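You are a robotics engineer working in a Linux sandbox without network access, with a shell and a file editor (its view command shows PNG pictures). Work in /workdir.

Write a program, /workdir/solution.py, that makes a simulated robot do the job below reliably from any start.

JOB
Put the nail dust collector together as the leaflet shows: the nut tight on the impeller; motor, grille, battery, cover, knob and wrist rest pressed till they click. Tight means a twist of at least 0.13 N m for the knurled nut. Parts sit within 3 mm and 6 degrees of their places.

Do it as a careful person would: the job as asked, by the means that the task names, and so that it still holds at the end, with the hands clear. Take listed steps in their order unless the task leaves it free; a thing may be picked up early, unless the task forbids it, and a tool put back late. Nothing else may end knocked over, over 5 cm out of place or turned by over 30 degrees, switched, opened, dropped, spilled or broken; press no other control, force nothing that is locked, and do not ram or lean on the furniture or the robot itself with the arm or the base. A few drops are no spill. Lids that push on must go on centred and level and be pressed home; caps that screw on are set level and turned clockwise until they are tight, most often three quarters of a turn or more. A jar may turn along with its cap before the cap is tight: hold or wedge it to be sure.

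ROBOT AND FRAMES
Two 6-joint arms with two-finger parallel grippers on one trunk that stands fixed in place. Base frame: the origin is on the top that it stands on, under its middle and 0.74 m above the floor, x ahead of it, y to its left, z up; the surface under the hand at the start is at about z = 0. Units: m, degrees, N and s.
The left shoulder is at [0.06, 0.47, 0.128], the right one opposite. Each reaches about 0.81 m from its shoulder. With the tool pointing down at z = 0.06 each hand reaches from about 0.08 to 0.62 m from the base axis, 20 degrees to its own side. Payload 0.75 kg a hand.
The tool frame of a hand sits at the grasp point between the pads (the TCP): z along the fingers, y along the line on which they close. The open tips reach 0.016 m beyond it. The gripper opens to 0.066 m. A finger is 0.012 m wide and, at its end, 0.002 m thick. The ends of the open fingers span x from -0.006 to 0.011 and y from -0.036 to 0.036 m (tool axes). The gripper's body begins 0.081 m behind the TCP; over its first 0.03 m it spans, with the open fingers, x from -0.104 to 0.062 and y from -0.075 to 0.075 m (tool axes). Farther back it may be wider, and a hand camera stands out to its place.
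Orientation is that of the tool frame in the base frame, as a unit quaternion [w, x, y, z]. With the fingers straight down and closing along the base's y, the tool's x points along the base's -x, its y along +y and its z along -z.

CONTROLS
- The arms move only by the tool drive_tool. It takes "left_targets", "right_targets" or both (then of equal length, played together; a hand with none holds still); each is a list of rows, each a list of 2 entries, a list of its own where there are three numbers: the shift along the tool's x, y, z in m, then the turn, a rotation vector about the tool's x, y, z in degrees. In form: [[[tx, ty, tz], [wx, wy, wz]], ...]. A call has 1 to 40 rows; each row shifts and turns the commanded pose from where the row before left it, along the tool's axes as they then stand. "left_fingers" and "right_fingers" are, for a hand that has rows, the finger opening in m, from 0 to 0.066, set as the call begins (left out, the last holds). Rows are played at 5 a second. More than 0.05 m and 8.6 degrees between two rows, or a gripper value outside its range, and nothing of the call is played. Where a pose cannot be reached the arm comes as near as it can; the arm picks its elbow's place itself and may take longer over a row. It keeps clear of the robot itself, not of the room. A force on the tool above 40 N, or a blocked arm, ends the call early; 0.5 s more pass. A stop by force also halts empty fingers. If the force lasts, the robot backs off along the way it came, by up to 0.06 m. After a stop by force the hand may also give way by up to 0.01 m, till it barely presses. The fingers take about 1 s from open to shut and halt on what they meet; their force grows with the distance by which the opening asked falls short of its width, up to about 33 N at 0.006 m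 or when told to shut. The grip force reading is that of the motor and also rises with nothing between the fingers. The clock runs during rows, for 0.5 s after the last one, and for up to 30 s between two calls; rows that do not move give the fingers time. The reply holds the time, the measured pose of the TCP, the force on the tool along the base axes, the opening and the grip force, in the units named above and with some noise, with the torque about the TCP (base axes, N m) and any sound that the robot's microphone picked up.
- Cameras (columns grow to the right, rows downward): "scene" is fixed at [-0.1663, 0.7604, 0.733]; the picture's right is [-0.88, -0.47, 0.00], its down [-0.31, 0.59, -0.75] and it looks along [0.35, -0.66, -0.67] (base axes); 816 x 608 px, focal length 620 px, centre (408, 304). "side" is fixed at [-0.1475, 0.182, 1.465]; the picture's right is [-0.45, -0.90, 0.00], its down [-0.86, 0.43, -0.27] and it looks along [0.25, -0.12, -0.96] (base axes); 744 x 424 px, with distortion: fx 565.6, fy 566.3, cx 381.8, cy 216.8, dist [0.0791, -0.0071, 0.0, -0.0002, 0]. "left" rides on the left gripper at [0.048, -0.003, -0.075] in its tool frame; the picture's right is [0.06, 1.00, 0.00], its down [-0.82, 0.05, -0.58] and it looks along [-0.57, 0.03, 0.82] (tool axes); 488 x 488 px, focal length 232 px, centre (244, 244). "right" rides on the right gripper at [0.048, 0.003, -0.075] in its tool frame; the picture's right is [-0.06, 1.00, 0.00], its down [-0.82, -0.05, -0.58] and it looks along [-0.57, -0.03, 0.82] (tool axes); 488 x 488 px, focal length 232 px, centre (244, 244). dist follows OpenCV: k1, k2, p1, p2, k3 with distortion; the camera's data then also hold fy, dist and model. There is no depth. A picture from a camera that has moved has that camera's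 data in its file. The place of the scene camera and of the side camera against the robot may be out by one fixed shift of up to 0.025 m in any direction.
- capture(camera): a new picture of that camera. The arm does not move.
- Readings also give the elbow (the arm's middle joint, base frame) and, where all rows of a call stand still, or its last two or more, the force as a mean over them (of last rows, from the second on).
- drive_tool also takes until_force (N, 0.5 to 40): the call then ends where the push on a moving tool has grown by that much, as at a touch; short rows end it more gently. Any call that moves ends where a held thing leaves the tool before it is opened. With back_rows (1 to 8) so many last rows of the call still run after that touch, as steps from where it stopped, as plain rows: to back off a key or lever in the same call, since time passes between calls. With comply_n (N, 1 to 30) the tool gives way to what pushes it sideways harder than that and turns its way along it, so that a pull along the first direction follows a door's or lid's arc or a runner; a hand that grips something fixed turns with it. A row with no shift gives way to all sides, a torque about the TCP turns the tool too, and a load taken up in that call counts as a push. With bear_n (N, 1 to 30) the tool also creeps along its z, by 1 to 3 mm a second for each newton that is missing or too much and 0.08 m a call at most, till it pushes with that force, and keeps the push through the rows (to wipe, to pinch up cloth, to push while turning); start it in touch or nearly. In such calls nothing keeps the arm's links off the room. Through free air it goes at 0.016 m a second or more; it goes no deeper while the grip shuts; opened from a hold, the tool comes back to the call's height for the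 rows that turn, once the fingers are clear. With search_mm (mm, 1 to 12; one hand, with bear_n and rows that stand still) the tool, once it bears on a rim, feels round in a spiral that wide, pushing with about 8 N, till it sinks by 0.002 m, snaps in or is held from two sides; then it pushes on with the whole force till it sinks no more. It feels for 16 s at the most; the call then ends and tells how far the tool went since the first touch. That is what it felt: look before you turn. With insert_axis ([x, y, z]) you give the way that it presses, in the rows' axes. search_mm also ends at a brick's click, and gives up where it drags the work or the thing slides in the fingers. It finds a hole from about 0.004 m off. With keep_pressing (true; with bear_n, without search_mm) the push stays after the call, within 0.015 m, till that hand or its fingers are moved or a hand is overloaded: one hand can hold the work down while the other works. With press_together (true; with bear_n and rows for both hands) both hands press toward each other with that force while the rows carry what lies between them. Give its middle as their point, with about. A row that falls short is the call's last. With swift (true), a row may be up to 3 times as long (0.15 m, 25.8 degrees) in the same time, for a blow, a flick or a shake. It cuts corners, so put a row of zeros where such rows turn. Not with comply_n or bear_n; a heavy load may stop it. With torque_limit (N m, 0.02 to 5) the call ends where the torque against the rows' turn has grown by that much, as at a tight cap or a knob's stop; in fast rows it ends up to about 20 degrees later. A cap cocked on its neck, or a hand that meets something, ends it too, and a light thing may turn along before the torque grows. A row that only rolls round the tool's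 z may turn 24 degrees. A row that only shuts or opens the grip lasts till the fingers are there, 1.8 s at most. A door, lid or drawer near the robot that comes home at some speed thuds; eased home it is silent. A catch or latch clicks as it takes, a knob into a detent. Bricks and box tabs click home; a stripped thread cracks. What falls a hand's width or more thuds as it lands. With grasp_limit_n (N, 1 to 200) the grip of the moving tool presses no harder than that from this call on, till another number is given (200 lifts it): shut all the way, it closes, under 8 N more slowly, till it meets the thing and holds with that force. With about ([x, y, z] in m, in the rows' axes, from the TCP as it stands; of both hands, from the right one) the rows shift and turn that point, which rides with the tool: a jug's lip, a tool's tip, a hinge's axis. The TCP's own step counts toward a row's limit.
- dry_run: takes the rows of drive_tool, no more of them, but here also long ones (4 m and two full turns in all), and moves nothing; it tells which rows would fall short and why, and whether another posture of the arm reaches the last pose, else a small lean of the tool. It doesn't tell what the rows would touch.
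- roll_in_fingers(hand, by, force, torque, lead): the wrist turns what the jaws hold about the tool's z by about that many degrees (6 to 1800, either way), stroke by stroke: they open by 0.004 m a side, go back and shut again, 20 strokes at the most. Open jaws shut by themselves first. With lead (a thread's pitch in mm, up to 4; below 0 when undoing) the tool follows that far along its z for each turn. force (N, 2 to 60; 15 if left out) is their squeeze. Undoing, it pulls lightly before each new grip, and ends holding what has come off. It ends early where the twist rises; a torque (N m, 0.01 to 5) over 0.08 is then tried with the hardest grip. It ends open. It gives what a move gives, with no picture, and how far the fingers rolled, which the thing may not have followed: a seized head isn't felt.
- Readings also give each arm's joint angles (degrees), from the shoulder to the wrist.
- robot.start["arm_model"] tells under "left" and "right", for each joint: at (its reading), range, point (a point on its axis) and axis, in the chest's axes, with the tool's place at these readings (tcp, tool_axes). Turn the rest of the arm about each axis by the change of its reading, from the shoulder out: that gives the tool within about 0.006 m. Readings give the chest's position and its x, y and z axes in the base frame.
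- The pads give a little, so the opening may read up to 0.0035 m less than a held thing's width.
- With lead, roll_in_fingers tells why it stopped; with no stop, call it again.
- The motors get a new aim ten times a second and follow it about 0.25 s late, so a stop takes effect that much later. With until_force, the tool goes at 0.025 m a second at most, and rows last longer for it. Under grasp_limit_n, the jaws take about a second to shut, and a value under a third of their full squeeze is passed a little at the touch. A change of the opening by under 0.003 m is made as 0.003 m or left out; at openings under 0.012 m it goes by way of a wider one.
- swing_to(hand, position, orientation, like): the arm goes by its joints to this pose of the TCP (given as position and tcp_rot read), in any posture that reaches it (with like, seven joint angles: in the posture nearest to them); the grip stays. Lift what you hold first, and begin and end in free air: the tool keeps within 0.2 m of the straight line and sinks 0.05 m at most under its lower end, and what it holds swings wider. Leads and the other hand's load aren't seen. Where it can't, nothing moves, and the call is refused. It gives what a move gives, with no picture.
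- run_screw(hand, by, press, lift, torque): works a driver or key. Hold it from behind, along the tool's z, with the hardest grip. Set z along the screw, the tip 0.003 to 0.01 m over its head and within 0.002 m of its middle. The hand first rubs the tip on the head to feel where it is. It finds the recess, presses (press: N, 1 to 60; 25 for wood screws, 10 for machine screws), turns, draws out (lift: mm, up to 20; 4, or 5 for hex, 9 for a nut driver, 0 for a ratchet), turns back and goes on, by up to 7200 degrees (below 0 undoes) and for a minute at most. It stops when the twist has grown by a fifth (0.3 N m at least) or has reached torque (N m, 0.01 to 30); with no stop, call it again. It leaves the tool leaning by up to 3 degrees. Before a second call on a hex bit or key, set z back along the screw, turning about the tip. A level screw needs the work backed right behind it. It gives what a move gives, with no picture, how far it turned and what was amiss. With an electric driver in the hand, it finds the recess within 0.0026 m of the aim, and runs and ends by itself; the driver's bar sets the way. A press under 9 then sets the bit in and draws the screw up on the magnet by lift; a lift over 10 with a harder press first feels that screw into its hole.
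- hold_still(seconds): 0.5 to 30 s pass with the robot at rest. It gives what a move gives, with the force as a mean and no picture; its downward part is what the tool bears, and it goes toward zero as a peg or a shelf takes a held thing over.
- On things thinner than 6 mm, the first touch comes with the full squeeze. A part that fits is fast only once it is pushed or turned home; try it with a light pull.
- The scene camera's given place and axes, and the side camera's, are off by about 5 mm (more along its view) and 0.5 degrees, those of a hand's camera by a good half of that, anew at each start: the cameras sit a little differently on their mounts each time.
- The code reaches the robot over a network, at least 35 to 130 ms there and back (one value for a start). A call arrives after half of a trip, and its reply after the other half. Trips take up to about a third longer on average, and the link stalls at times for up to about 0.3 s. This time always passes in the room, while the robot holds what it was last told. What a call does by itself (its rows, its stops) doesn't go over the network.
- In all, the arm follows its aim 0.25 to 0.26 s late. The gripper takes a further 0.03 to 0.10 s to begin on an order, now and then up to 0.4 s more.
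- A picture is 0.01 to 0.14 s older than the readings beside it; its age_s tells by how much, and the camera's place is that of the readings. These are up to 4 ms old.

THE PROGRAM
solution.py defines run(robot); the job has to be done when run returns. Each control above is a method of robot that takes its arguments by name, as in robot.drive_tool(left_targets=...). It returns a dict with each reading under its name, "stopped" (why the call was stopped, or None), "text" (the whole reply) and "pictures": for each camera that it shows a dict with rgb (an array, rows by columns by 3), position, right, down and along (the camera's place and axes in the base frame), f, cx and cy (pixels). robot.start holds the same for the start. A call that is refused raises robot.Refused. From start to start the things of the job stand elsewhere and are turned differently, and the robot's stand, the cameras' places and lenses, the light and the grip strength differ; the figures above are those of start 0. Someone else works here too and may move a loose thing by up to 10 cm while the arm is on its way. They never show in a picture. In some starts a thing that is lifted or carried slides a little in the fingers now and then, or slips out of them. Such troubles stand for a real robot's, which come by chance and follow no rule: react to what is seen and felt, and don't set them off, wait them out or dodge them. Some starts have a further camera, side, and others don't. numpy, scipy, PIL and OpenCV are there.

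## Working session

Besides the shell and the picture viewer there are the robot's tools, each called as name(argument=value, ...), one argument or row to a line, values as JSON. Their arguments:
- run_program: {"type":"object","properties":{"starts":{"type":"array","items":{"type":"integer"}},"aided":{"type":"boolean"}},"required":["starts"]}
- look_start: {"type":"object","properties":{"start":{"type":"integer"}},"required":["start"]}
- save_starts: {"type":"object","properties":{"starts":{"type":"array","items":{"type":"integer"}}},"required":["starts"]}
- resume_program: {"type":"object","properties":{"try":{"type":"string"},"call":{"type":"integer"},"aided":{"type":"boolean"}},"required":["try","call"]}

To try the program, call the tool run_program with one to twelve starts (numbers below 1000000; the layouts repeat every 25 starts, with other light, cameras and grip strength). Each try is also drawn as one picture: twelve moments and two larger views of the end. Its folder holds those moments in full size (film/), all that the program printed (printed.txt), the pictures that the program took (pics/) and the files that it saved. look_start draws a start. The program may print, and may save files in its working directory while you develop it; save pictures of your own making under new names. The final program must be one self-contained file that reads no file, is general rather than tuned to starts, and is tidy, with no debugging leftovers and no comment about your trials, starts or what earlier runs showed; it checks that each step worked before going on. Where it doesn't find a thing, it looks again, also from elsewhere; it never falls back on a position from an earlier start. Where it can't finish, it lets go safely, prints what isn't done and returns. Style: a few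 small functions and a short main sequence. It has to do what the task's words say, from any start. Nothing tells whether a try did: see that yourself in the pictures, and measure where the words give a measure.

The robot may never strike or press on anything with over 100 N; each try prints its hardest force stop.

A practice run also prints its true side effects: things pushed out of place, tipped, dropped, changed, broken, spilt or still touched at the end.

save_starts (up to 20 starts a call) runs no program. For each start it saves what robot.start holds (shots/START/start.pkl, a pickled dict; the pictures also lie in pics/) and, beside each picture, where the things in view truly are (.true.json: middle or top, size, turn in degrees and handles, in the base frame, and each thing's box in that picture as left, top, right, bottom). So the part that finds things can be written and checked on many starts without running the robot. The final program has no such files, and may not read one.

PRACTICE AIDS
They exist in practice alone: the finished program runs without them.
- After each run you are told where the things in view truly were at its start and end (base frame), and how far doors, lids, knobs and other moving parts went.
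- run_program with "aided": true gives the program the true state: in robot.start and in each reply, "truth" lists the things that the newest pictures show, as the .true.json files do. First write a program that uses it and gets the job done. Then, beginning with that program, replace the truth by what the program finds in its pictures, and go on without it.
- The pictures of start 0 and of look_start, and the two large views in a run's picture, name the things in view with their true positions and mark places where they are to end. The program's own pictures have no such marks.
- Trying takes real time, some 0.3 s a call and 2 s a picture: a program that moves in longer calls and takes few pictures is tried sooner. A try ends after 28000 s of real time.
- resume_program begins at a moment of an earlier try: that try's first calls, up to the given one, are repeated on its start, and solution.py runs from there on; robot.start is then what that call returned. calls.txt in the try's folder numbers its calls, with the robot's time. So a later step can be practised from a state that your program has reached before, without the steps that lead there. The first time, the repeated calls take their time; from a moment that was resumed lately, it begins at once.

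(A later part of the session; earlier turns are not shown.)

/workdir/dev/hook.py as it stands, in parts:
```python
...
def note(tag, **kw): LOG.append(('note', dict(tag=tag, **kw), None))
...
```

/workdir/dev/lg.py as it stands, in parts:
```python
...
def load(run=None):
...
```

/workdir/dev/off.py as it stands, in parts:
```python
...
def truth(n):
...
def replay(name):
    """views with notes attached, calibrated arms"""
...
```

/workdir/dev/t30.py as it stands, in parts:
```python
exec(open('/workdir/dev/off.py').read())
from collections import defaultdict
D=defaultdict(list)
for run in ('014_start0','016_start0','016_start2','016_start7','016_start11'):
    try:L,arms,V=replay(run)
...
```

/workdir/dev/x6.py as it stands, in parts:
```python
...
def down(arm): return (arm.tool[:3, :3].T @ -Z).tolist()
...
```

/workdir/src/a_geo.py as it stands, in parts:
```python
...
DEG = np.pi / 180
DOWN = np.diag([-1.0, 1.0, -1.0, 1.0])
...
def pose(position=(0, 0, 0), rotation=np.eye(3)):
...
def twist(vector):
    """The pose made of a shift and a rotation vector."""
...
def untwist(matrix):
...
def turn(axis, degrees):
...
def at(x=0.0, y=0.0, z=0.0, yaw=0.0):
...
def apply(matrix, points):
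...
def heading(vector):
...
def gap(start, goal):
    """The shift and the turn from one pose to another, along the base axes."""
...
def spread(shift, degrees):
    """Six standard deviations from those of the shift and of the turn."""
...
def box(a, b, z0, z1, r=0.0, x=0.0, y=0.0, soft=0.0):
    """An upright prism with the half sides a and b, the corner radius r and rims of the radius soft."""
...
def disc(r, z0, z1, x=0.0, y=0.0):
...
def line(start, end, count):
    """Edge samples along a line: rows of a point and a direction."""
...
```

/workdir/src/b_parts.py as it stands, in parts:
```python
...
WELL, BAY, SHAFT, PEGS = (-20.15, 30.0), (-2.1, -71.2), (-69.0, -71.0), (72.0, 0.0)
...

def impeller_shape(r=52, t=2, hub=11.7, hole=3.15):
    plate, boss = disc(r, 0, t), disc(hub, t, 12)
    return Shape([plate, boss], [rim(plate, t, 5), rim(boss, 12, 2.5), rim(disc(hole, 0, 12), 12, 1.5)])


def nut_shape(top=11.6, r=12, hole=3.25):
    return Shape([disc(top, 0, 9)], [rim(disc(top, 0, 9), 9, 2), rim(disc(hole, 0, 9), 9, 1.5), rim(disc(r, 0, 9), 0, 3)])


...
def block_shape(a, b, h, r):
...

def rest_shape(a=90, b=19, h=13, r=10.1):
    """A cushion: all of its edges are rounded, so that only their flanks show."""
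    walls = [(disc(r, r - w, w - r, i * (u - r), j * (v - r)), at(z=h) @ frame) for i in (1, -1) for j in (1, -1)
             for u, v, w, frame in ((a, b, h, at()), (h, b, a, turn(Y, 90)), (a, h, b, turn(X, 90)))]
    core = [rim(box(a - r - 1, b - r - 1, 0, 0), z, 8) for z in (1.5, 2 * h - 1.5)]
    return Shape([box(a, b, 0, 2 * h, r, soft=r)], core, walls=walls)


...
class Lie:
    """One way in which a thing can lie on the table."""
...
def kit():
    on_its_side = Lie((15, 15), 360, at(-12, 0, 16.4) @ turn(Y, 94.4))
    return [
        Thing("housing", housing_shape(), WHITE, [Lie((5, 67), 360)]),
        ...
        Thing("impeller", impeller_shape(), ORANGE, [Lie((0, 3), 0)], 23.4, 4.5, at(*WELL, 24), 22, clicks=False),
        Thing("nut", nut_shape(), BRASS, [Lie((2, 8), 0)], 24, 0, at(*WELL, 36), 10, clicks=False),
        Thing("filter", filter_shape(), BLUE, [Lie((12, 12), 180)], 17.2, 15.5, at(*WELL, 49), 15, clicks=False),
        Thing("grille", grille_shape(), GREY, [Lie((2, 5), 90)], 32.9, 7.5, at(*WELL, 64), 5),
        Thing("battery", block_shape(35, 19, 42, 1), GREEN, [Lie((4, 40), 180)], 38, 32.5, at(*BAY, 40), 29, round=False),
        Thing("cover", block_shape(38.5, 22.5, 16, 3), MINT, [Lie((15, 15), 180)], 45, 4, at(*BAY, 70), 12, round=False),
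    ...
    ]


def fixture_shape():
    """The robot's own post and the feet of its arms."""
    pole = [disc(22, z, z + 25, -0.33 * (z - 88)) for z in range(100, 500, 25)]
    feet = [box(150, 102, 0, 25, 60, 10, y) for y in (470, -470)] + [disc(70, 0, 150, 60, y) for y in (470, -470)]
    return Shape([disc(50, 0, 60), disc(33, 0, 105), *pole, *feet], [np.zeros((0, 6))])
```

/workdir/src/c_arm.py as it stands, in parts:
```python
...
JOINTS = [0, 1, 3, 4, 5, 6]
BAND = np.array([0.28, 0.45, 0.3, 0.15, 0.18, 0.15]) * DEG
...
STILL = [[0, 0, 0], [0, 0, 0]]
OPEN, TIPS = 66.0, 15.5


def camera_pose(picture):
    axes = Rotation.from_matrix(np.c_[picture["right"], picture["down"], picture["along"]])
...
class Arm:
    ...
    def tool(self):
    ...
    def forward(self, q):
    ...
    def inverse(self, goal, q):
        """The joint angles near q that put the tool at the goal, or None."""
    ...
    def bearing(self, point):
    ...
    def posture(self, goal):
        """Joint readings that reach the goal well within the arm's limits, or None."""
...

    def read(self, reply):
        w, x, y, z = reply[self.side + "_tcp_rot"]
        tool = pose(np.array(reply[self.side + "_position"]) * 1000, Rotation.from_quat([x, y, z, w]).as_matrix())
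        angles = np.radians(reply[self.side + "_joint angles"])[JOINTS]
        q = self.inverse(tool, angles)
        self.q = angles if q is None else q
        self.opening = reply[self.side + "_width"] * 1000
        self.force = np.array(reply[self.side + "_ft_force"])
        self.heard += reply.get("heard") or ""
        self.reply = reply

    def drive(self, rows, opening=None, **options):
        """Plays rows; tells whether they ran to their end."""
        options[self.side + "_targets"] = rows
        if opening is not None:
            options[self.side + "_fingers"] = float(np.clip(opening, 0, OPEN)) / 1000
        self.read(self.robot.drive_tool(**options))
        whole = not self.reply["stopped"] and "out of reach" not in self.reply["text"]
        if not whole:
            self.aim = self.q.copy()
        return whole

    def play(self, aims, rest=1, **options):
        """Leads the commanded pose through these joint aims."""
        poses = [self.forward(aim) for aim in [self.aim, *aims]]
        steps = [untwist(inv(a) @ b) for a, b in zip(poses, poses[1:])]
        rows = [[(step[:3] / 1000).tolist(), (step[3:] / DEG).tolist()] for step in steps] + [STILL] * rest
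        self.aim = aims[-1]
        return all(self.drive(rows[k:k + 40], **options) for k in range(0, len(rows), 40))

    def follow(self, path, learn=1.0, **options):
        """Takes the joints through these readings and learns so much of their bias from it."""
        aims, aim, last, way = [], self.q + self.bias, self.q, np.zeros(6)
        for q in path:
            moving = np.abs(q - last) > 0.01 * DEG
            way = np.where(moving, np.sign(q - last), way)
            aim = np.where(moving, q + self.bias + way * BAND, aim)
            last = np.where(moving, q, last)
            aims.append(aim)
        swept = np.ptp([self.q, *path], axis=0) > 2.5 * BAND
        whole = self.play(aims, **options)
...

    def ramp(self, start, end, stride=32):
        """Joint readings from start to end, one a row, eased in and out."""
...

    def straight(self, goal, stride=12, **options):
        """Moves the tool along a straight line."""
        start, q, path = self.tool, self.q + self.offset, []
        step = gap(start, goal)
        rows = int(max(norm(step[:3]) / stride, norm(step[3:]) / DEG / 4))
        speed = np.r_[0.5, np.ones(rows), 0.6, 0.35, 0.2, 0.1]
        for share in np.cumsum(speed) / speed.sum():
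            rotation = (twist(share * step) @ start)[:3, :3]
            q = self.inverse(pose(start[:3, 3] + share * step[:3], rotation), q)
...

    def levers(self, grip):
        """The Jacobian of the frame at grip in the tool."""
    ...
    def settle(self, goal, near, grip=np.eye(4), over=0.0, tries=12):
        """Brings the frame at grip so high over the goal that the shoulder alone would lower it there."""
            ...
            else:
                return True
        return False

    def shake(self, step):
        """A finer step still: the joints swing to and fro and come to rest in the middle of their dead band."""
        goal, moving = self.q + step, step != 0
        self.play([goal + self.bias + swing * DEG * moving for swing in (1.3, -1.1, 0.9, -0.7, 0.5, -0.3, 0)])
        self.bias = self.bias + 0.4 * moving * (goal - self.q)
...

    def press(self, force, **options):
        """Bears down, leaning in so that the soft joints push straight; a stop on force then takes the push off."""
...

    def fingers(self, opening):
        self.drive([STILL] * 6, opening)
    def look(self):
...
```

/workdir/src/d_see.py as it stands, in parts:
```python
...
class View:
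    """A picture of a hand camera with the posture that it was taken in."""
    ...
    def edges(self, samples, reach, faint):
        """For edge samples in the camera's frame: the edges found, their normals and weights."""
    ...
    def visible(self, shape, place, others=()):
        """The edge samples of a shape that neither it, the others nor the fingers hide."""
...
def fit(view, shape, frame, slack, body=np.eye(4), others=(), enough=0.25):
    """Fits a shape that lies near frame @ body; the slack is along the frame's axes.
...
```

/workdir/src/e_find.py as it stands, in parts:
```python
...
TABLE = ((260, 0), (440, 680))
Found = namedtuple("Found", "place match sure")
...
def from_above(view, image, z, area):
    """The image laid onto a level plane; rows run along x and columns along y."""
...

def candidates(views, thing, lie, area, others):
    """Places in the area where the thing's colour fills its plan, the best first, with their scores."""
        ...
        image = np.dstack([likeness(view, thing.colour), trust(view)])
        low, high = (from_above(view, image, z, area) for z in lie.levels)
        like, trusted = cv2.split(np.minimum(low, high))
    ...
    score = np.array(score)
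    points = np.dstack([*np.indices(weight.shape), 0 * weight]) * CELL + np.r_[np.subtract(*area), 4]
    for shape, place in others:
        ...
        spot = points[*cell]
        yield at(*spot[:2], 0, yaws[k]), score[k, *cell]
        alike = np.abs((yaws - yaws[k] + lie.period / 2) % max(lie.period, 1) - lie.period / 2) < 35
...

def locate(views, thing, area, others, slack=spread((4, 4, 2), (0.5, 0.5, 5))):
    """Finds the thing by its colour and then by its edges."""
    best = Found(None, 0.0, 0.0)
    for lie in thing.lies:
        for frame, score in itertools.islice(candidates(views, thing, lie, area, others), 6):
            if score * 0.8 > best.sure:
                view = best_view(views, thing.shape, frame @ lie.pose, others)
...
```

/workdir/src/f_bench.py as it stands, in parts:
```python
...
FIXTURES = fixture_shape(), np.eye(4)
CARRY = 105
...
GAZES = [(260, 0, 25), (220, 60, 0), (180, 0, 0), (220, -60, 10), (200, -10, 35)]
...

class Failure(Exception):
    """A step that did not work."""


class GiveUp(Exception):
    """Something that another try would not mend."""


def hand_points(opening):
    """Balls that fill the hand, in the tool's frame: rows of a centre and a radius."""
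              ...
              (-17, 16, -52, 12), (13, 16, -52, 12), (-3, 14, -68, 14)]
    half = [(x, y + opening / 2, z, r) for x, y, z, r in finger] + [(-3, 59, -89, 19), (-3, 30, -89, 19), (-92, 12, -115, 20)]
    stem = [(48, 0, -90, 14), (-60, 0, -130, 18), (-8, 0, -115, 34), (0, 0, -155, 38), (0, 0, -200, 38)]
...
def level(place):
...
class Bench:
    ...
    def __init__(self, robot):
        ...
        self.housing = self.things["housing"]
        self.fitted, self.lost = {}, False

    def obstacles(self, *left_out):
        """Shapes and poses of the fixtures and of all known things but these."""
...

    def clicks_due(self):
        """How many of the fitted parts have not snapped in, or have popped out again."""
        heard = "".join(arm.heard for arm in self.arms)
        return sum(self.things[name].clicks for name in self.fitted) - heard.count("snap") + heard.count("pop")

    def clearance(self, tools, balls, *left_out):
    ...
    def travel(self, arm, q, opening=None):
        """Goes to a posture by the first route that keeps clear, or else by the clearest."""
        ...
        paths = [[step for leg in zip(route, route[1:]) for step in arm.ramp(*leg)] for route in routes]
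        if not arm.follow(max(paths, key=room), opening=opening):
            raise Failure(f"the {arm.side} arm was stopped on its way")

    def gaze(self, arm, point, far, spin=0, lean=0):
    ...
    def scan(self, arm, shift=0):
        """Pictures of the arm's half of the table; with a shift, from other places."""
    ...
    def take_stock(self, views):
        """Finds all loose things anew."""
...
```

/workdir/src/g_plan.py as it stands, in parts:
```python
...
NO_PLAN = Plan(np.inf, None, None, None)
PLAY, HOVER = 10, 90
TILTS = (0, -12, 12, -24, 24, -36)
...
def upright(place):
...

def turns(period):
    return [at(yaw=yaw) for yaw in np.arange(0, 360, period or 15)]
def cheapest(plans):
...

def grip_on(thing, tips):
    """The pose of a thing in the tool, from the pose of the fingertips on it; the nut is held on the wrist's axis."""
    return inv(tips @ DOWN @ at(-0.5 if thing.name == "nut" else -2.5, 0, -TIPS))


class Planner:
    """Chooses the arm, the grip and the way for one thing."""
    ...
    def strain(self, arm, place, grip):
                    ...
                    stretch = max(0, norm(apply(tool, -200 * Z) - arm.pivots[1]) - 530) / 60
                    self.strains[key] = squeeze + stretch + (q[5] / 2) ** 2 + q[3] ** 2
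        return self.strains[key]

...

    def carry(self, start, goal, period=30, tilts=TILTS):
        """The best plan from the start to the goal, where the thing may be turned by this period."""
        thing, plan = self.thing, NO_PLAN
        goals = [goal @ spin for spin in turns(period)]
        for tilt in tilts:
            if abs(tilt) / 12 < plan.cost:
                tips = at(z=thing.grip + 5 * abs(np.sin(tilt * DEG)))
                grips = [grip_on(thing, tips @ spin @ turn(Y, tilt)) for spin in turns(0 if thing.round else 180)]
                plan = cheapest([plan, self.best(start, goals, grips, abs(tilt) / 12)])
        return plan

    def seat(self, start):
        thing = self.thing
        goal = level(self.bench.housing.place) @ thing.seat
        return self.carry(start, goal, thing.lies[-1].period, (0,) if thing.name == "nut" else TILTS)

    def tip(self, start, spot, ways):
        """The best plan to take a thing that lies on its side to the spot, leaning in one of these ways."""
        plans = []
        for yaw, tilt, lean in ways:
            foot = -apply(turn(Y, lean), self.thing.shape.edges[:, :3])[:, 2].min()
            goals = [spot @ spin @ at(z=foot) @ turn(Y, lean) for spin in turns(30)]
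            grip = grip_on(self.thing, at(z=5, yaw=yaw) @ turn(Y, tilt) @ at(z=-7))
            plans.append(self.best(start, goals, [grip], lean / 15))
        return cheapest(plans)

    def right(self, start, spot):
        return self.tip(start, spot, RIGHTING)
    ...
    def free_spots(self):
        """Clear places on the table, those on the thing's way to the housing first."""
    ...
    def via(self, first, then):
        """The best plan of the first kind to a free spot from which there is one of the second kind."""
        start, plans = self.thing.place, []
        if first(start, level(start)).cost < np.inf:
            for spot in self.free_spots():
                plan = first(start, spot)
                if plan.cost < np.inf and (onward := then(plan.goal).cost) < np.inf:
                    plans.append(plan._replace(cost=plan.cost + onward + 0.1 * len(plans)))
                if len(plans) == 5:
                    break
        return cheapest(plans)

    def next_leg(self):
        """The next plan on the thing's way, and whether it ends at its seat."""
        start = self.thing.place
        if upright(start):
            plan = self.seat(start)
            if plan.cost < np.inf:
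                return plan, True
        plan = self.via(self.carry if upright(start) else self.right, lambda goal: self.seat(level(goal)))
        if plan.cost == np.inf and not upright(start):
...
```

View /workdir/dev/m.png

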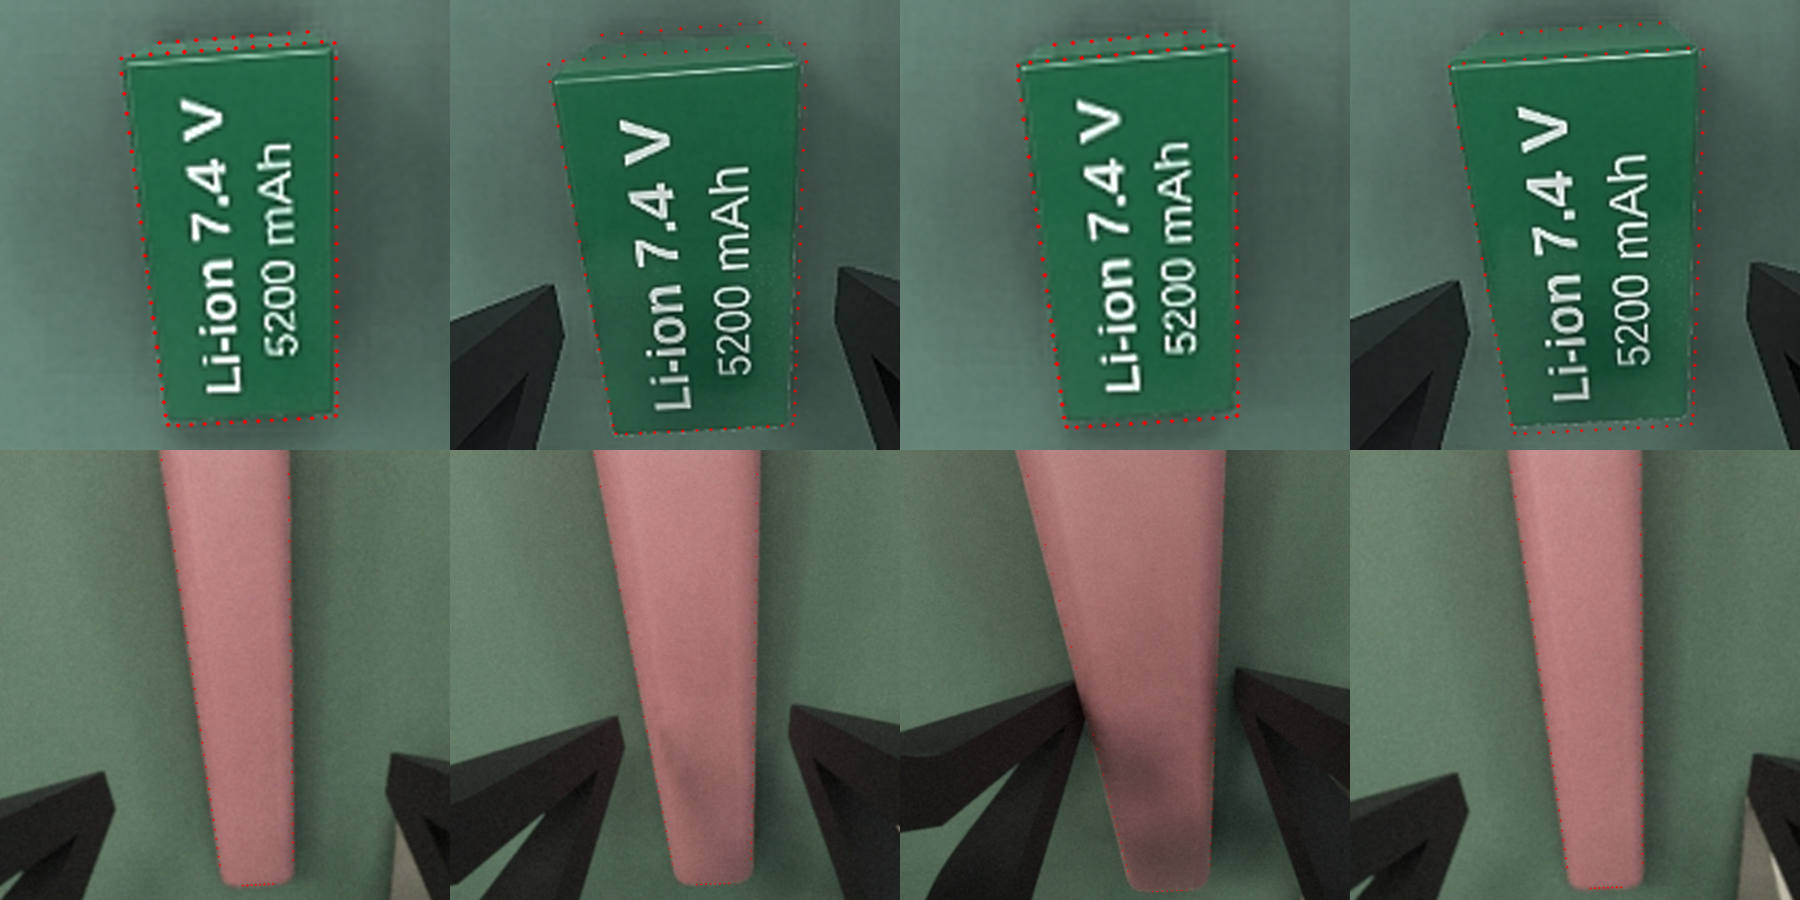

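```bash
cd /workdir && cat > dev/t32.py <<'E'
exec(open('/workdir/dev/off.py').read())
L,arms,V=replay('016_start2');c=[l[1] for l in L if l[0]=='note' and l[1]['tag']=='cal'][0]
def tr(v,k):
    t=[x for x in (v.truth['things'] if isinstance(v.truth,dict) else v.truth) if k in x['name']]
    return t and (np.array(t[0]['centre'])*1e3,t[0]['yaw'],t[0]['size'])
print('H',c['H'][:3,3],heading(c['H'][:,0]),tr(V[14],'housing'))
for k in('nut','cover','knob'):
    print(k,[(v.notes['measure']['place'][:2,3]-tr(v,k)[0][:2]).round(1).tolist() for v in V if 'measure' in v.notes and v.name==k and tr(v,k)][:4])
R=[v for v in V if 'measure' in v.notes and v.name=='rest' and v.notes['measure']['match']>.5 and tr(v,'rest')][:18]
print(tr(R[0],'rest'),R[0].tool[:2,0])
for r,b in((10.1,19),(8,19),(6,19),(10.1,19.35),(12.9,19.8)):
    sh=rest_shape(b=b,r=r);o=[]
    for v in R:
        P=v.notes['measure']['place'];Q,m=fit(v,sh,level(P),spread((3,3,3),(.3,.3,2)));Q0,m0=fit(v,sh,level(P),spread((3,3,.02),(.1,.1,2)))
        t=tr(v,'rest');ax=Q0[:2,0]*np.sign(Q0[:2,0]@v.tool[:2,0])
        o.append((Q[2,3],(Q[:2,3]-t[0][:2])@ax,m,(Q0[:2,3]-t[0][:2])@ax,m0))
    o=np.array(o).reshape(-1,3,5);print(r,b,*o.mean(0))
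E
python dev/t32.py
```

```text
H [257.59  -0.7    0.  ] -0.550957779751649 (array([260.,   0.,  41.]), -90.0, [0.21, 0.19, 0.081])
nut [[-2.8, -0.8], [-2.7, -0.7], [-2.1, -0.7], [-3.5, -1.2]]
cover [[-2.6, -0.7], [-2.7, -1.1], [-2.4, -1.1]]
knob [[-3.3, -0.4], [-3.4, -0.7], [-3.6, -0.6]]
(array([ 454., -285.,   13.]), -5.0, [0.18, 0.038, 0.026]) [-1.   0.1]
10.1 19 [1.07 3.49 0.97 2.67 0.93] [2.07 3.64 0.96 0.94 0.58] [2.08 4.92 0.84 0.87 0.56]
8 19 [-0.82  3.06  0.97  3.74  0.95] [0.23 2.74 0.95 2.31 0.94] [0.28 3.32 0.83 2.43 0.79]
6 19 [-2.59  2.7   0.96  4.8   0.76] [-1.54  1.82  0.95  3.61  0.68] [-1.42  1.82  0.82  3.85  0.58]
10.1 19.35 [-1.77  1.25  0.97  2.66  0.87] [0.19 1.34 0.96 0.95 0.95] [0.72 2.55 0.84 0.84 0.67]
12.9 19.8 [-2.96 -1.24  0.98  1.14  0.72] [ 0.34 -0.23  0.97 -0.84  0.95] [1.48 1.96 0.85 4.38 0.52]
```

```bash
cd /workdir && cp -r src src_016 && python - <<'E'
import re
def sub(f,a,b,n=1):
    s=open(f).read();assert s.count(a)>=1,(f,a);open(f,'w').write(s.replace(a,b) if n==0 else s.replace(a,b,n))
B='src/b_parts.py'
sub(B,'def impeller_shape(r=52, t=2, hub=11.7, hole=3.15)','def impeller_shape(r=51.65, t=2, hub=11.7, hole=3.25)')
sub(B,'def nut_shape(top=11.6, r=12, hole=3.25)','def nut_shape(top=11.38, r=11.75, hole=3.25)')
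sub(B,'h=13, r=10.1)','h=13, r=8)')
sub(B,'block_shape(35, 19, 42, 1)','block_shape(34.8, 18.6, 42, 1)')
sub(B,'[Lie((2, 8), 0)], 24, 0, at(*WELL, 36)','[Lie((2, 8), 0)], 24, 2, at(*WELL, 36)')
sub(B,'''    """The robot's own post and the feet of its arms."""''','''    """The robot's own post and the feet of its arms, with the room that it keeps round its shoulders."""''')
sub(B,'''    feet = [box(150, 102, 0, 25, 60, 10, y) for y in (470, -470)] + [disc(70, 0, 150, 60, y) for y in (470, -470)]
''','''    feet = [prism for y in (470, -470)
            for prism in (disc(106, 0, 25, 60, y), box(80, 70, 0, 60, 0, -60, y), disc(70, 0, 70, 60, y), disc(92, 70, 170, 60, y))]
''')
C='src/c_arm.py'
sub(C,'''def camera_pose(picture):''','''class Failure(Exception):
    """A step that did not work."""


class GiveUp(Exception):
    """Something that another try would not mend."""


def camera_pose(picture):''')
s=open(C).read()
a=s.index('    def read(self, reply):');b=s.index('    def ramp(')
s=s[:a]+'''    def read(self, reply):
        w, x, y, z = reply[self.side + "_tcp_rot"]
        tool = pose(np.array(reply[self.side + "_position"]) * 1000, Rotation.from_quat([x, y, z, w]).as_matrix())
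        angles = np.radians(reply[self.side + "_joint angles"])[JOINTS]
        q = self.inverse(tool, angles)
        self.q = angles if q is None else q
        self.opening = reply[self.side + "_width"] * 1000
        self.torque = reply[self.side + "_wrist_torque"][2]
        self.heard += reply.get("heard") or ""
        self.force, self.reply = np.array(reply[self.side + "_ft_force"]), reply  #dev

    def drive(self, rows, opening=None, **options):
        """Plays rows and tells whether they ran to their end. Unless they feel for something, they have to."""
        feeling = bool(options)
        options[self.side + "_targets"] = rows
        if opening is not None:
            options[self.side + "_fingers"] = float(np.clip(opening, 0, OPEN)) / 1000
        reply = self.robot.drive_tool(**options)
        self.read(reply)
        if not reply["stopped"] and "out of reach" not in reply["text"]:
            return True
        self.aim = self.q.copy()
        if feeling:
            return False
        if self.load and "left the tool" in (reply["stopped"] or ""):
            self.lose()
        raise Failure(f"the {self.side} arm was held up")

    def lose(self):
        self.load.place = self.load = None
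        raise Failure("it slipped out of the fingers")

    def play(self, aims, rest=1, **options):
        """Leads the commanded pose through these joint aims."""
        poses = [self.forward(aim) for aim in [self.aim, *aims]]
        steps = [untwist(inv(a) @ b) for a, b in zip(poses, poses[1:])]
        rows = [[(step[:3] / 1000).tolist(), (step[3:] / DEG).tolist()] for step in steps] + [STILL] * rest
        self.aim = aims[-1]
        return all(self.drive(rows[k:k + 40], **options) for k in range(0, len(rows), 40))

    def follow(self, path, learn=1.0, **options):
        """Takes the joints through these readings and learns so much of their bias from it."""
        aims, aim, last, way = [], self.q + self.bias, self.q, np.zeros(6)
        for q in path:
            moving = np.abs(q - last) > 0.01 * DEG
            way = np.where(moving, np.sign(q - last), way)
            aim = np.where(moving, q + self.bias + way * BAND, aim)
            last = np.where(moving, q, last)
            aims.append(aim)
        swept = np.ptp([self.q, *path], axis=0) > 2.5 * BAND
        if not self.play(aims, **options):
            return False
        miss = path[-1] - self.q
        bias = np.clip(self.bias + learn * miss * (swept | (np.abs(miss) > 2 * BAND)), -1.2 * DEG, 1.2 * DEG)
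        self.aim, self.bias = self.aim + bias - self.bias, bias
        return True

    def trace(self, tools, **options):
        """Takes the tool through these poses."""
        q, path = self.q + self.offset, []
        for tool in tools:
            q = self.inverse(tool, q)
            if q is None:
                raise Failure(f"it is out of the {self.side} arm's reach")
            path.append(q - self.offset)
        return self.follow(path, **options)

'''+s[b:]
a=s.index('    def straight(');b=s.index('    def levers(')
s=s[:a]+'''    def straight(self, goal, stride=12, **options):
        """Moves the tool along a straight line."""
        start, step = self.tool, gap(self.tool, goal)
        speed = np.r_[0.5, np.ones(int(max(norm(step[:3]) / stride, norm(step[3:]) / DEG / 4))), 0.6, 0.35, 0.2, 0.1]
        self.trace([pose(start[:3, 3] + share * step[:3], (twist(share * step) @ start)[:3, :3])
                    for share in np.cumsum(speed) / speed.sum()], **options)

'''+s[b:]
s=s.replace('''            else:
                return True
        return False

    def shake''','''            else:
                return

    def shake''')
a=s.index('    def press(');b=s.index('    def fingers(')
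s=s[:a]+'''    def downward(self):
        """The way to shift the aim so that the soft joints push straight down: it leans inward."""
        return (at(yaw=self.bearing(self.tool[:3, 3])) @ turn(Y, 5))[:3, :3] @ -Z

    def press(self, force, **options):
        """Bears down; a stop on force then takes the push off."""
        way = self.tool[:3, :3].T @ self.downward()
        if self.drive([STILL] * 15, bear_n=force, insert_axis=way.tolist(), **options):
            self.drive([[(way * 0.004).tolist(), [0, 0, 0]]] * 10, until_force=0.5)

    @property
    def rolled(self):
        """How many degrees clockwise from the middle of its range the hand stands."""
        return np.sign(self.tool0[:3, 2] @ self.axes[5]) * self.q[5] / DEG

    def roll(self, degrees):
        """Rolls the hand alone, clockwise."""
        rows = int(abs(degrees) / 22) + 1
        self.aim = self.aim + np.eye(6)[5] * np.sign(self.tool0[:3, 2] @ self.axes[5]) * degrees * DEG
        self.drive([[[0, 0, 0], [0, 0, degrees / rows]]] * rows)

    def wind(self, centre, degrees, **options):
        """Turns the hand clockwise round the upright through a point, and keeps pushing down."""
        pushed, start = pose(centre + PUSH * self.downward()), pose(-centre) @ self.tool
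        angles = np.linspace(0, degrees, int(degrees / 8.2) + 2)
        return self.trace([pushed @ turn(Z, -angle) @ start for angle in angles], learn=0, rest=2, **options)

    def relax(self):
        self.follow([self.q], 0)

'''+s[b:]
s=s.replace('OPEN, TIPS = 66.0, 15.5','OPEN, TIPS, PUSH = 66.0, 15.5, 12.0')
s=s.replace('''        self.heard += reply.get("heard") or ""
        return View(''','''        self.read(reply)
        return View(''')
open(C,'w').write(s)

F='src/f_bench.py'
sub(F,'''class Failure(Exception):
    """A step that did not work."""


class GiveUp(Exception):
    """Something that another try would not mend."""


''','')
sub(F,'[(-3, 59, -89, 19), (-3, 30','[(10, 59, -89, 19), (-10, 59, -89, 19), (-3, 30')
sub(F,'''        if not arm.follow(max(paths, key=room), opening=opening):
            raise Failure(f"the {arm.side} arm was stopped on its way")
''','''        arm.follow(max(paths, key=room), opening=opening)
''')
sub(F,'''    def clicks_due(self):
        """How many of the fitted parts have not snapped in, or have popped out again."""
        heard = "".join(arm.heard for arm in self.arms)
        return sum(self.things[name].clicks for name in self.fitted) - heard.count("snap") + heard.count("pop")
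''','''    def click_due(self, thing):
        """Whether the thing has yet to snap in, or something has popped out again."""
        heard = "".join(arm.heard for arm in self.arms)
        return thing.clicks + heard.count("pop") > heard.count("snap")
''')
sub(F,'self.fitted, self.lost = {}, False','self.fitted, self.shunned, self.lost = {}, [], False')
E
python - <<'E'
import pickle
L=pickle.load(open('/workdir/runs/016_start0/log.pkl','rb'))
c=[l for l in L if l[0]=='capture'][30];print(list(c[2].keys()));print(c[2]['text'][-300:])
print(set(l[2].get('heard') for l in L if l[2]))
E
grep -n "play(self" -A8 src/c_arm.py | head -12
```

```text
['stopped', 'text', 'taken', 'truth', 'pictures']
taken
{None, 'snap'}
124:    def play(self, aims, rest=1, **options):
125-        """Leads the commanded pose through these joint aims."""
126-        poses = [self.forward(aim) for aim in [self.aim, *aims]]
127-        steps = [untwist(inv(a) @ b) for a, b in zip(poses, poses[1:])]
128-        rows = [[(step[:3] / 1000).tolist(), (step[3:] / DEG).tolist()] for step in steps] + [STILL] * rest
129-        self.aim = aims[-1]
130-        return all(self.drive(rows[k:k + 40], **options) for k in range(0, len(rows), 40))
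131-
132-    def follow(self, path, learn=1.0, **options):
```

```bash
cd /workdir && python - <<'E'
def sub(f,a,b):
    s=open(f).read();assert s.count(a)==1,(f,a,s.count(a));open(f,'w').write(s.replace(a,b))
C='src/c_arm.py'
sub(C,'''        self.read(reply)
        return View(''','''        self.heard += reply.get("heard") or ""
        return View(''')
sub(C,'int(degrees / 8.2) + 2','int(degrees / 7.5) + 2')
G='src/g_plan.py'
sub(G,'''def grip_on(thing, tips):
    """The pose of a thing in the tool, from the pose of the fingertips on it; the nut is held on the wrist's axis."""
    return inv(tips @ DOWN @ at(-0.5 if thing.name == "nut" else -2.5, 0, -TIPS))
''','''def grip_on(tips):
    """The pose of a thing in the tool, from the pose of the middle of the fingertips on it."""
    return inv(tips @ DOWN @ at(-2.5, 0, -TIPS))
''')
sub(G,'''                    self.strains[key] = squeeze + stretch + (q[5] / 2) ** 2 + q[3] ** 2
''','''                    failed = sum(norm(gap(tool, other) / spread(20, 20)) < 1 for other in self.bench.shunned)
                    self.strains[key] = squeeze + stretch + 2 * failed + (q[5] / 2) ** 2 + q[3] ** 2
''')
sub(G,'''    def carry(self, start, goal, period=30, tilts=TILTS):
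        """The best plan from the start to the goal, where the thing may be turned by this period."""
        thing, plan = self.thing, NO_PLAN
        goals = [goal @ spin for spin in turns(period)]
        for tilt in tilts:
            if abs(tilt) / 12 < plan.cost:
                tips = at(z=thing.grip + 5 * abs(np.sin(tilt * DEG)))
                grips = [grip_on(thing, tips @ spin @ turn(Y, tilt)) for spin in turns(0 if thing.round else 180)]
                plan = cheapest([plan, self.best(start, goals, grips, abs(tilt) / 12)])
        return plan

    def seat(self, start):
        thing = self.thing
        goal = level(self.bench.housing.place) @ thing.seat
        return self.carry(start, goal, thing.lies[-1].period, (0,) if thing.name == "nut" else TILTS)
''','''    def carry(self, start, goals, tilts, shifts):
        """The best plan with the hand tilted, and shifted along the thing, by one of these amounts."""
        thing, plan = self.thing, NO_PLAN
        for tilt, shift in itertools.product(tilts, shifts):
            if (extra := abs(tilt) / 12 + abs(shift) / 15) < plan.cost:
                tips = at(shift, 0, thing.grip + 5 * abs(np.sin(tilt * DEG)))
                grips = [grip_on(tips @ spin @ turn(Y, tilt)) for spin in turns(0 if thing.round else 180)]
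                plan = cheapest([plan, self.best(start, goals, grips, extra)])
        return plan

    def seat(self, start):
        thing = self.thing
        goals = [level(self.bench.housing.place) @ thing.seat @ spin for spin in turns(thing.lies[-1].period)]
        return self.carry(start, goals, (0,) if thing.name == "nut" else TILTS, (0,))

    def move(self, start, spot):
        return self.carry(start, [spot @ spin for spin in turns(30)], TILTS, (0,) if self.thing.round else (0, 22, -22))
''')
sub(G,'grip = grip_on(self.thing, at(z=5, yaw=yaw)','grip = grip_on(at(z=5, yaw=yaw)')
sub(G,'''        start, plans = self.thing.place, []
        if first(start, level(start)).cost < np.inf:
            for spot in self.free_spots():
                plan = first(start, spot)
                if plan.cost < np.inf and (onward := then(plan.goal).cost) < np.inf:
                    plans.append(plan._replace(cost=plan.cost + onward + 0.1 * len(plans)))
                if len(plans) == 5:
                    break
        return cheapest(plans)
''','''        plans = []
        for spot in self.free_spots()[:60]:
            plan = first(self.thing.place, spot)
            if plan.cost < np.inf and (onward := then(plan.goal).cost) < np.inf:
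                plans.append(plan._replace(cost=plan.cost + onward + 0.1 * len(plans)))
            if len(plans) == 5:
                break
        return cheapest(plans)
''')
sub(G,'''        if upright(start):
            plan = self.seat(start)
            if plan.cost < np.inf:
                return plan, True
        plan = self.via(self.carry if''','''        if upright(start) and not aloft(start) and (plan := self.seat(start)).cost < np.inf:
            return plan, True
        plan = self.via(self.move if''')
sub(G,'''def turns(period):''','''def aloft(place):
    """Whether a thing lies on something other than the table."""
    return place[2, 3] > (6 if upright(place) else 22)


def turns(period):''')

E_='src/e_find.py'
sub(E_,'''def candidates(views, thing, lie, area, others):''','''def candidates(views, thing, lie, area, others, height=0):''')
sub(E_,'from_above(view, image, z, area) for z in lie.levels','from_above(view, image, height + z, area) for z in lie.levels')
sub(E_,'np.r_[np.subtract(*area), 4]','np.r_[np.subtract(*area), height + 7]')
sub(E_,'yield at(*spot[:2], 0, yaws[k])','yield at(*spot[:2], height, yaws[k])')
sub(E_,'''def locate(views, thing, area, others, slack=spread((4, 4, 2), (0.5, 0.5, 5))):
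    """Finds the thing by its colour and then by its edges."""
    best = Found(None, 0.0, 0.0)
    for lie in thing.lies:
        for frame, score in itertools.islice(candidates(views, thing, lie, area, others), 6):
''','''def locate(views, thing, area, others, heights=(0,)):
    """Finds the thing, lying at one of these heights, by its colour and then by its edges."""
    best = Found(None, 0.0, 0.0)
    for lie, height in itertools.product(thing.lies, heights):
        slack = spread((4, 4, 4), (5, 5, 5)) if height else spread((4, 4, 2), (0.5, 0.5, 5))
        for frame, score in itertools.islice(candidates(views, thing, lie, area, others, height), 2 if height else 6):
''')
E
cat > src/h_work.py <<'E'


# ---------------------------------------------------------------- handling

def measure(bench, thing, view, shift, degrees):
    """Corrects the place of a loose thing from a picture; tells whether it is there."""
    lie = thing.lies[-1 if upright(thing.place) else 0]
    frame, tilt = thing.place @ inv(lie.pose), degrees
    if not aloft(thing.place):
        frame, tilt = at(z=frame[2, 3]) @ level(frame), 0.3
    slack = spread((shift, shift, shift / 2), (tilt, tilt, degrees))
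    place, match = fit(view, thing.shape, frame, slack, lie.pose, bench.obstacles(thing.name))
    note("measure", name=thing.name, place=place, prior=thing.place, match=match)  #dev
    if match > 0.42:
        thing.place = place
    return match > 0.42


def watch_load(arm, view):
    """Checks that the hand still holds its load and learns how that lies in it."""
    thing, frame = arm.load, view.tool @ at(2.5, 0, 12)
    if arm.opening < thing.width - 6:
        arm.lose()
    body = inv(frame) @ view.tool @ arm.grip
    place, match = fit(view, thing.shape, frame, spread((1.5, 0.4, 1.5), (0.6, 1.5, 1.5)), body)
    if match < 0.6:
        wider = fit(view, thing.shape, frame, spread((3, 0.5, 3), (1, 4, 3)), body)
        place, match = wider if wider[1] > match + 0.1 else (place, match)
    note("load", name=arm.load.name, grip=inv(view.tool) @ place, prior=arm.grip, match=match, opening=arm.opening)  #dev
    if match < 0.33:
        raise Failure("it lies askew in the fingers")
    arm.grip = inv(view.tool) @ place


def watch_housing(bench, view, seat):
    """Measures the housing's pose as it seems from this hand, unless the load hides it."""
    housing, arm, centre = bench.housing, view.arm, at(*seat[:2, 3], 60)
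    others = bench.obstacles("housing", "leaflet", arm.load and arm.load.name)[1:]
    others += [(arm.load.shape, view.tool @ arm.grip)] if arm.load else []
    shown = len(view.visible(housing.shape, housing.place, others))
    for least, slack in ((35, spread(2.5, (0.7, 0.7, 1.5))), (70, spread((6, 6, 3), (0.7, 0.7, 3)))):
        if shown < least:
            note("hidden", shown=shown)  #dev
            return
        place, match = fit(view, housing.shape, level(housing.place) @ centre, slack, inv(centre), others, 0.1)
        note("housing", place=place, prior=housing.place, match=match, shown=shown)  #dev
        if match > 0.5:
            housing.place, bench.lost = place, False
            return
    bench.lost = True
    raise Failure("the housing is not where it was")


def search(bench, thing):
    """Looks over the table and into the housing, from other places each time, till that and the thing are found."""
    housing = bench.housing
    for shift in range(3):
        views, near = [view for arm in bench.arms for view in bench.scan(arm, shift)], []
        found = locate(views, housing, TABLE, [FIXTURES])
        if found.match > 0.4:
            housing.place = level(found.place)
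        bench.take_stock(views)
        for arm in bench.arms:
            near += bench.behold(arm, GAZES[shift:shift + 2])
        for view in near:
            with suppress(Failure):
                watch_housing(bench, view, at())
        if thing.place is None:
            found = locate(near, thing, (housing.place[:2, 3], (160, 160)), bench.obstacles(), range(11, 85, 9))
            note("aloft", name=thing.name, place=found.place, match=found.match, sure=found.sure)  #dev
            thing.place = found.place if found.match > 0.42 else None
        if thing.place is not None and not bench.lost:
            return
    raise GiveUp("the housing is lost" if bench.lost else "it is nowhere to be seen")


def approach(bench, thing):
    """Brings a hand over the thing; gives the plan for it and whether that ends at its seat."""
    for _ in range(5):
        if thing.place is None or bench.lost:
            search(bench, thing)
        planned = thing.place
        plan, last = Planner(bench, thing).next_leg()
        bench.make_way(plan.arm)
        bench.travel(plan.arm, plan.arm.posture(thing.place @ inv(plan.grip) @ at(z=-HOVER)), OPEN)
        view = plan.arm.look()
        if not measure(bench, thing, view, 4, 4):
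            found = locate([view], thing, (thing.place[:2, 3], (140, 140)), bench.obstacles(thing.name))
            thing.place = found.place if found.sure > 0.12 else None
        elif norm(gap(planned, thing.place) / spread(9, 9)) < 1:
            return plan, last
    raise Failure("it does not stay where it is seen")


def pick(bench, thing, plan):
    """Takes the thing, with a look before each step, and lifts it."""
    arm, top = plan.arm, apply(thing.place, thing.shape.edges[:, :3])[:, 2].max()
    tool = thing.place @ inv(plan.grip)
    bench.shunned.append(tool)
    back = at(z=(top + 10 - apply(tool, TIPS * Z)[2]) / tool[2, 2])
    arm.straight(tool @ back, opening=thing.width + PLAY)
    if not measure(bench, thing, arm.look(), 2, 2):
        raise Failure("it has been moved")
    tool = thing.place @ inv(plan.grip)
    tool = at(z=max(0, 1.8 - apply(tool, TIPS * Z)[2])) @ tool
    arm.settle(tool @ back, 1.0)
    arm.straight(tool, 8)
    if not measure(bench, thing, arm.look(), 1.5, 1.5):
        raise Failure("it has been moved")
    grip = inv(arm.tool) @ thing.place
    note("pick", name=thing.name, err=gap(arm.tool, tool), tool=arm.tool)  #dev
    arm.fingers(0)
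    arm.load, arm.grip = thing, at(0, -apply(grip, inv(plan.grip)[:3, 3] - TIPS * Z)[1], 0) @ grip
    watch_load(arm, arm.look())
    bench.shunned.pop()
    rise(arm)
    watch_load(arm, arm.look())


def rise(arm):
    """Lifts the hand straight up till it, or its load, is at the height for carrying."""
    height = (arm.tool @ (arm.grip if arm.load else at(z=TIPS + 25)))[2, 3]
    if height < CARRY - 5:
        arm.straight(at(z=CARRY - height) @ arm.tool, 15)


def carry(bench, plan):
    arm = plan.arm
    bench.travel(arm, arm.posture(at(z=CARRY - plan.goal[2, 3]) @ plan.goal @ inv(plan.grip)))


def let_go(arm):
    arm.load = None
    arm.fingers(arm.opening + PLAY + 2)


def set_down(plan):
    arm, thing = plan.arm, plan.arm.load
    foot = apply(plan.goal, thing.shape.edges[:, :3])[:, 2].min()
    arm.straight(at(z=20 - foot) @ plan.goal @ inv(arm.grip), 20)
    arm.straight(at(z=-1 - foot) @ plan.goal @ inv(arm.grip), 8, learn=0)
    thing.place = level(plan.goal) if plan.goal[2, 2] > 0.5 else plan.goal
    let_go(arm)
    arm.straight(arm.tool @ at(z=-HOVER), 20)
E
sed -n '/def pick/,/^def rise/p' src_016/h_work.py | grep -n "arm.load, arm.grip"
```

```text
18:    arm.load, arm.grip = thing, at(0, -apply(grip, thing.grip * Z)[1], 0 if thing.grip else TIPS - grip[2, 3]) @ grip
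```

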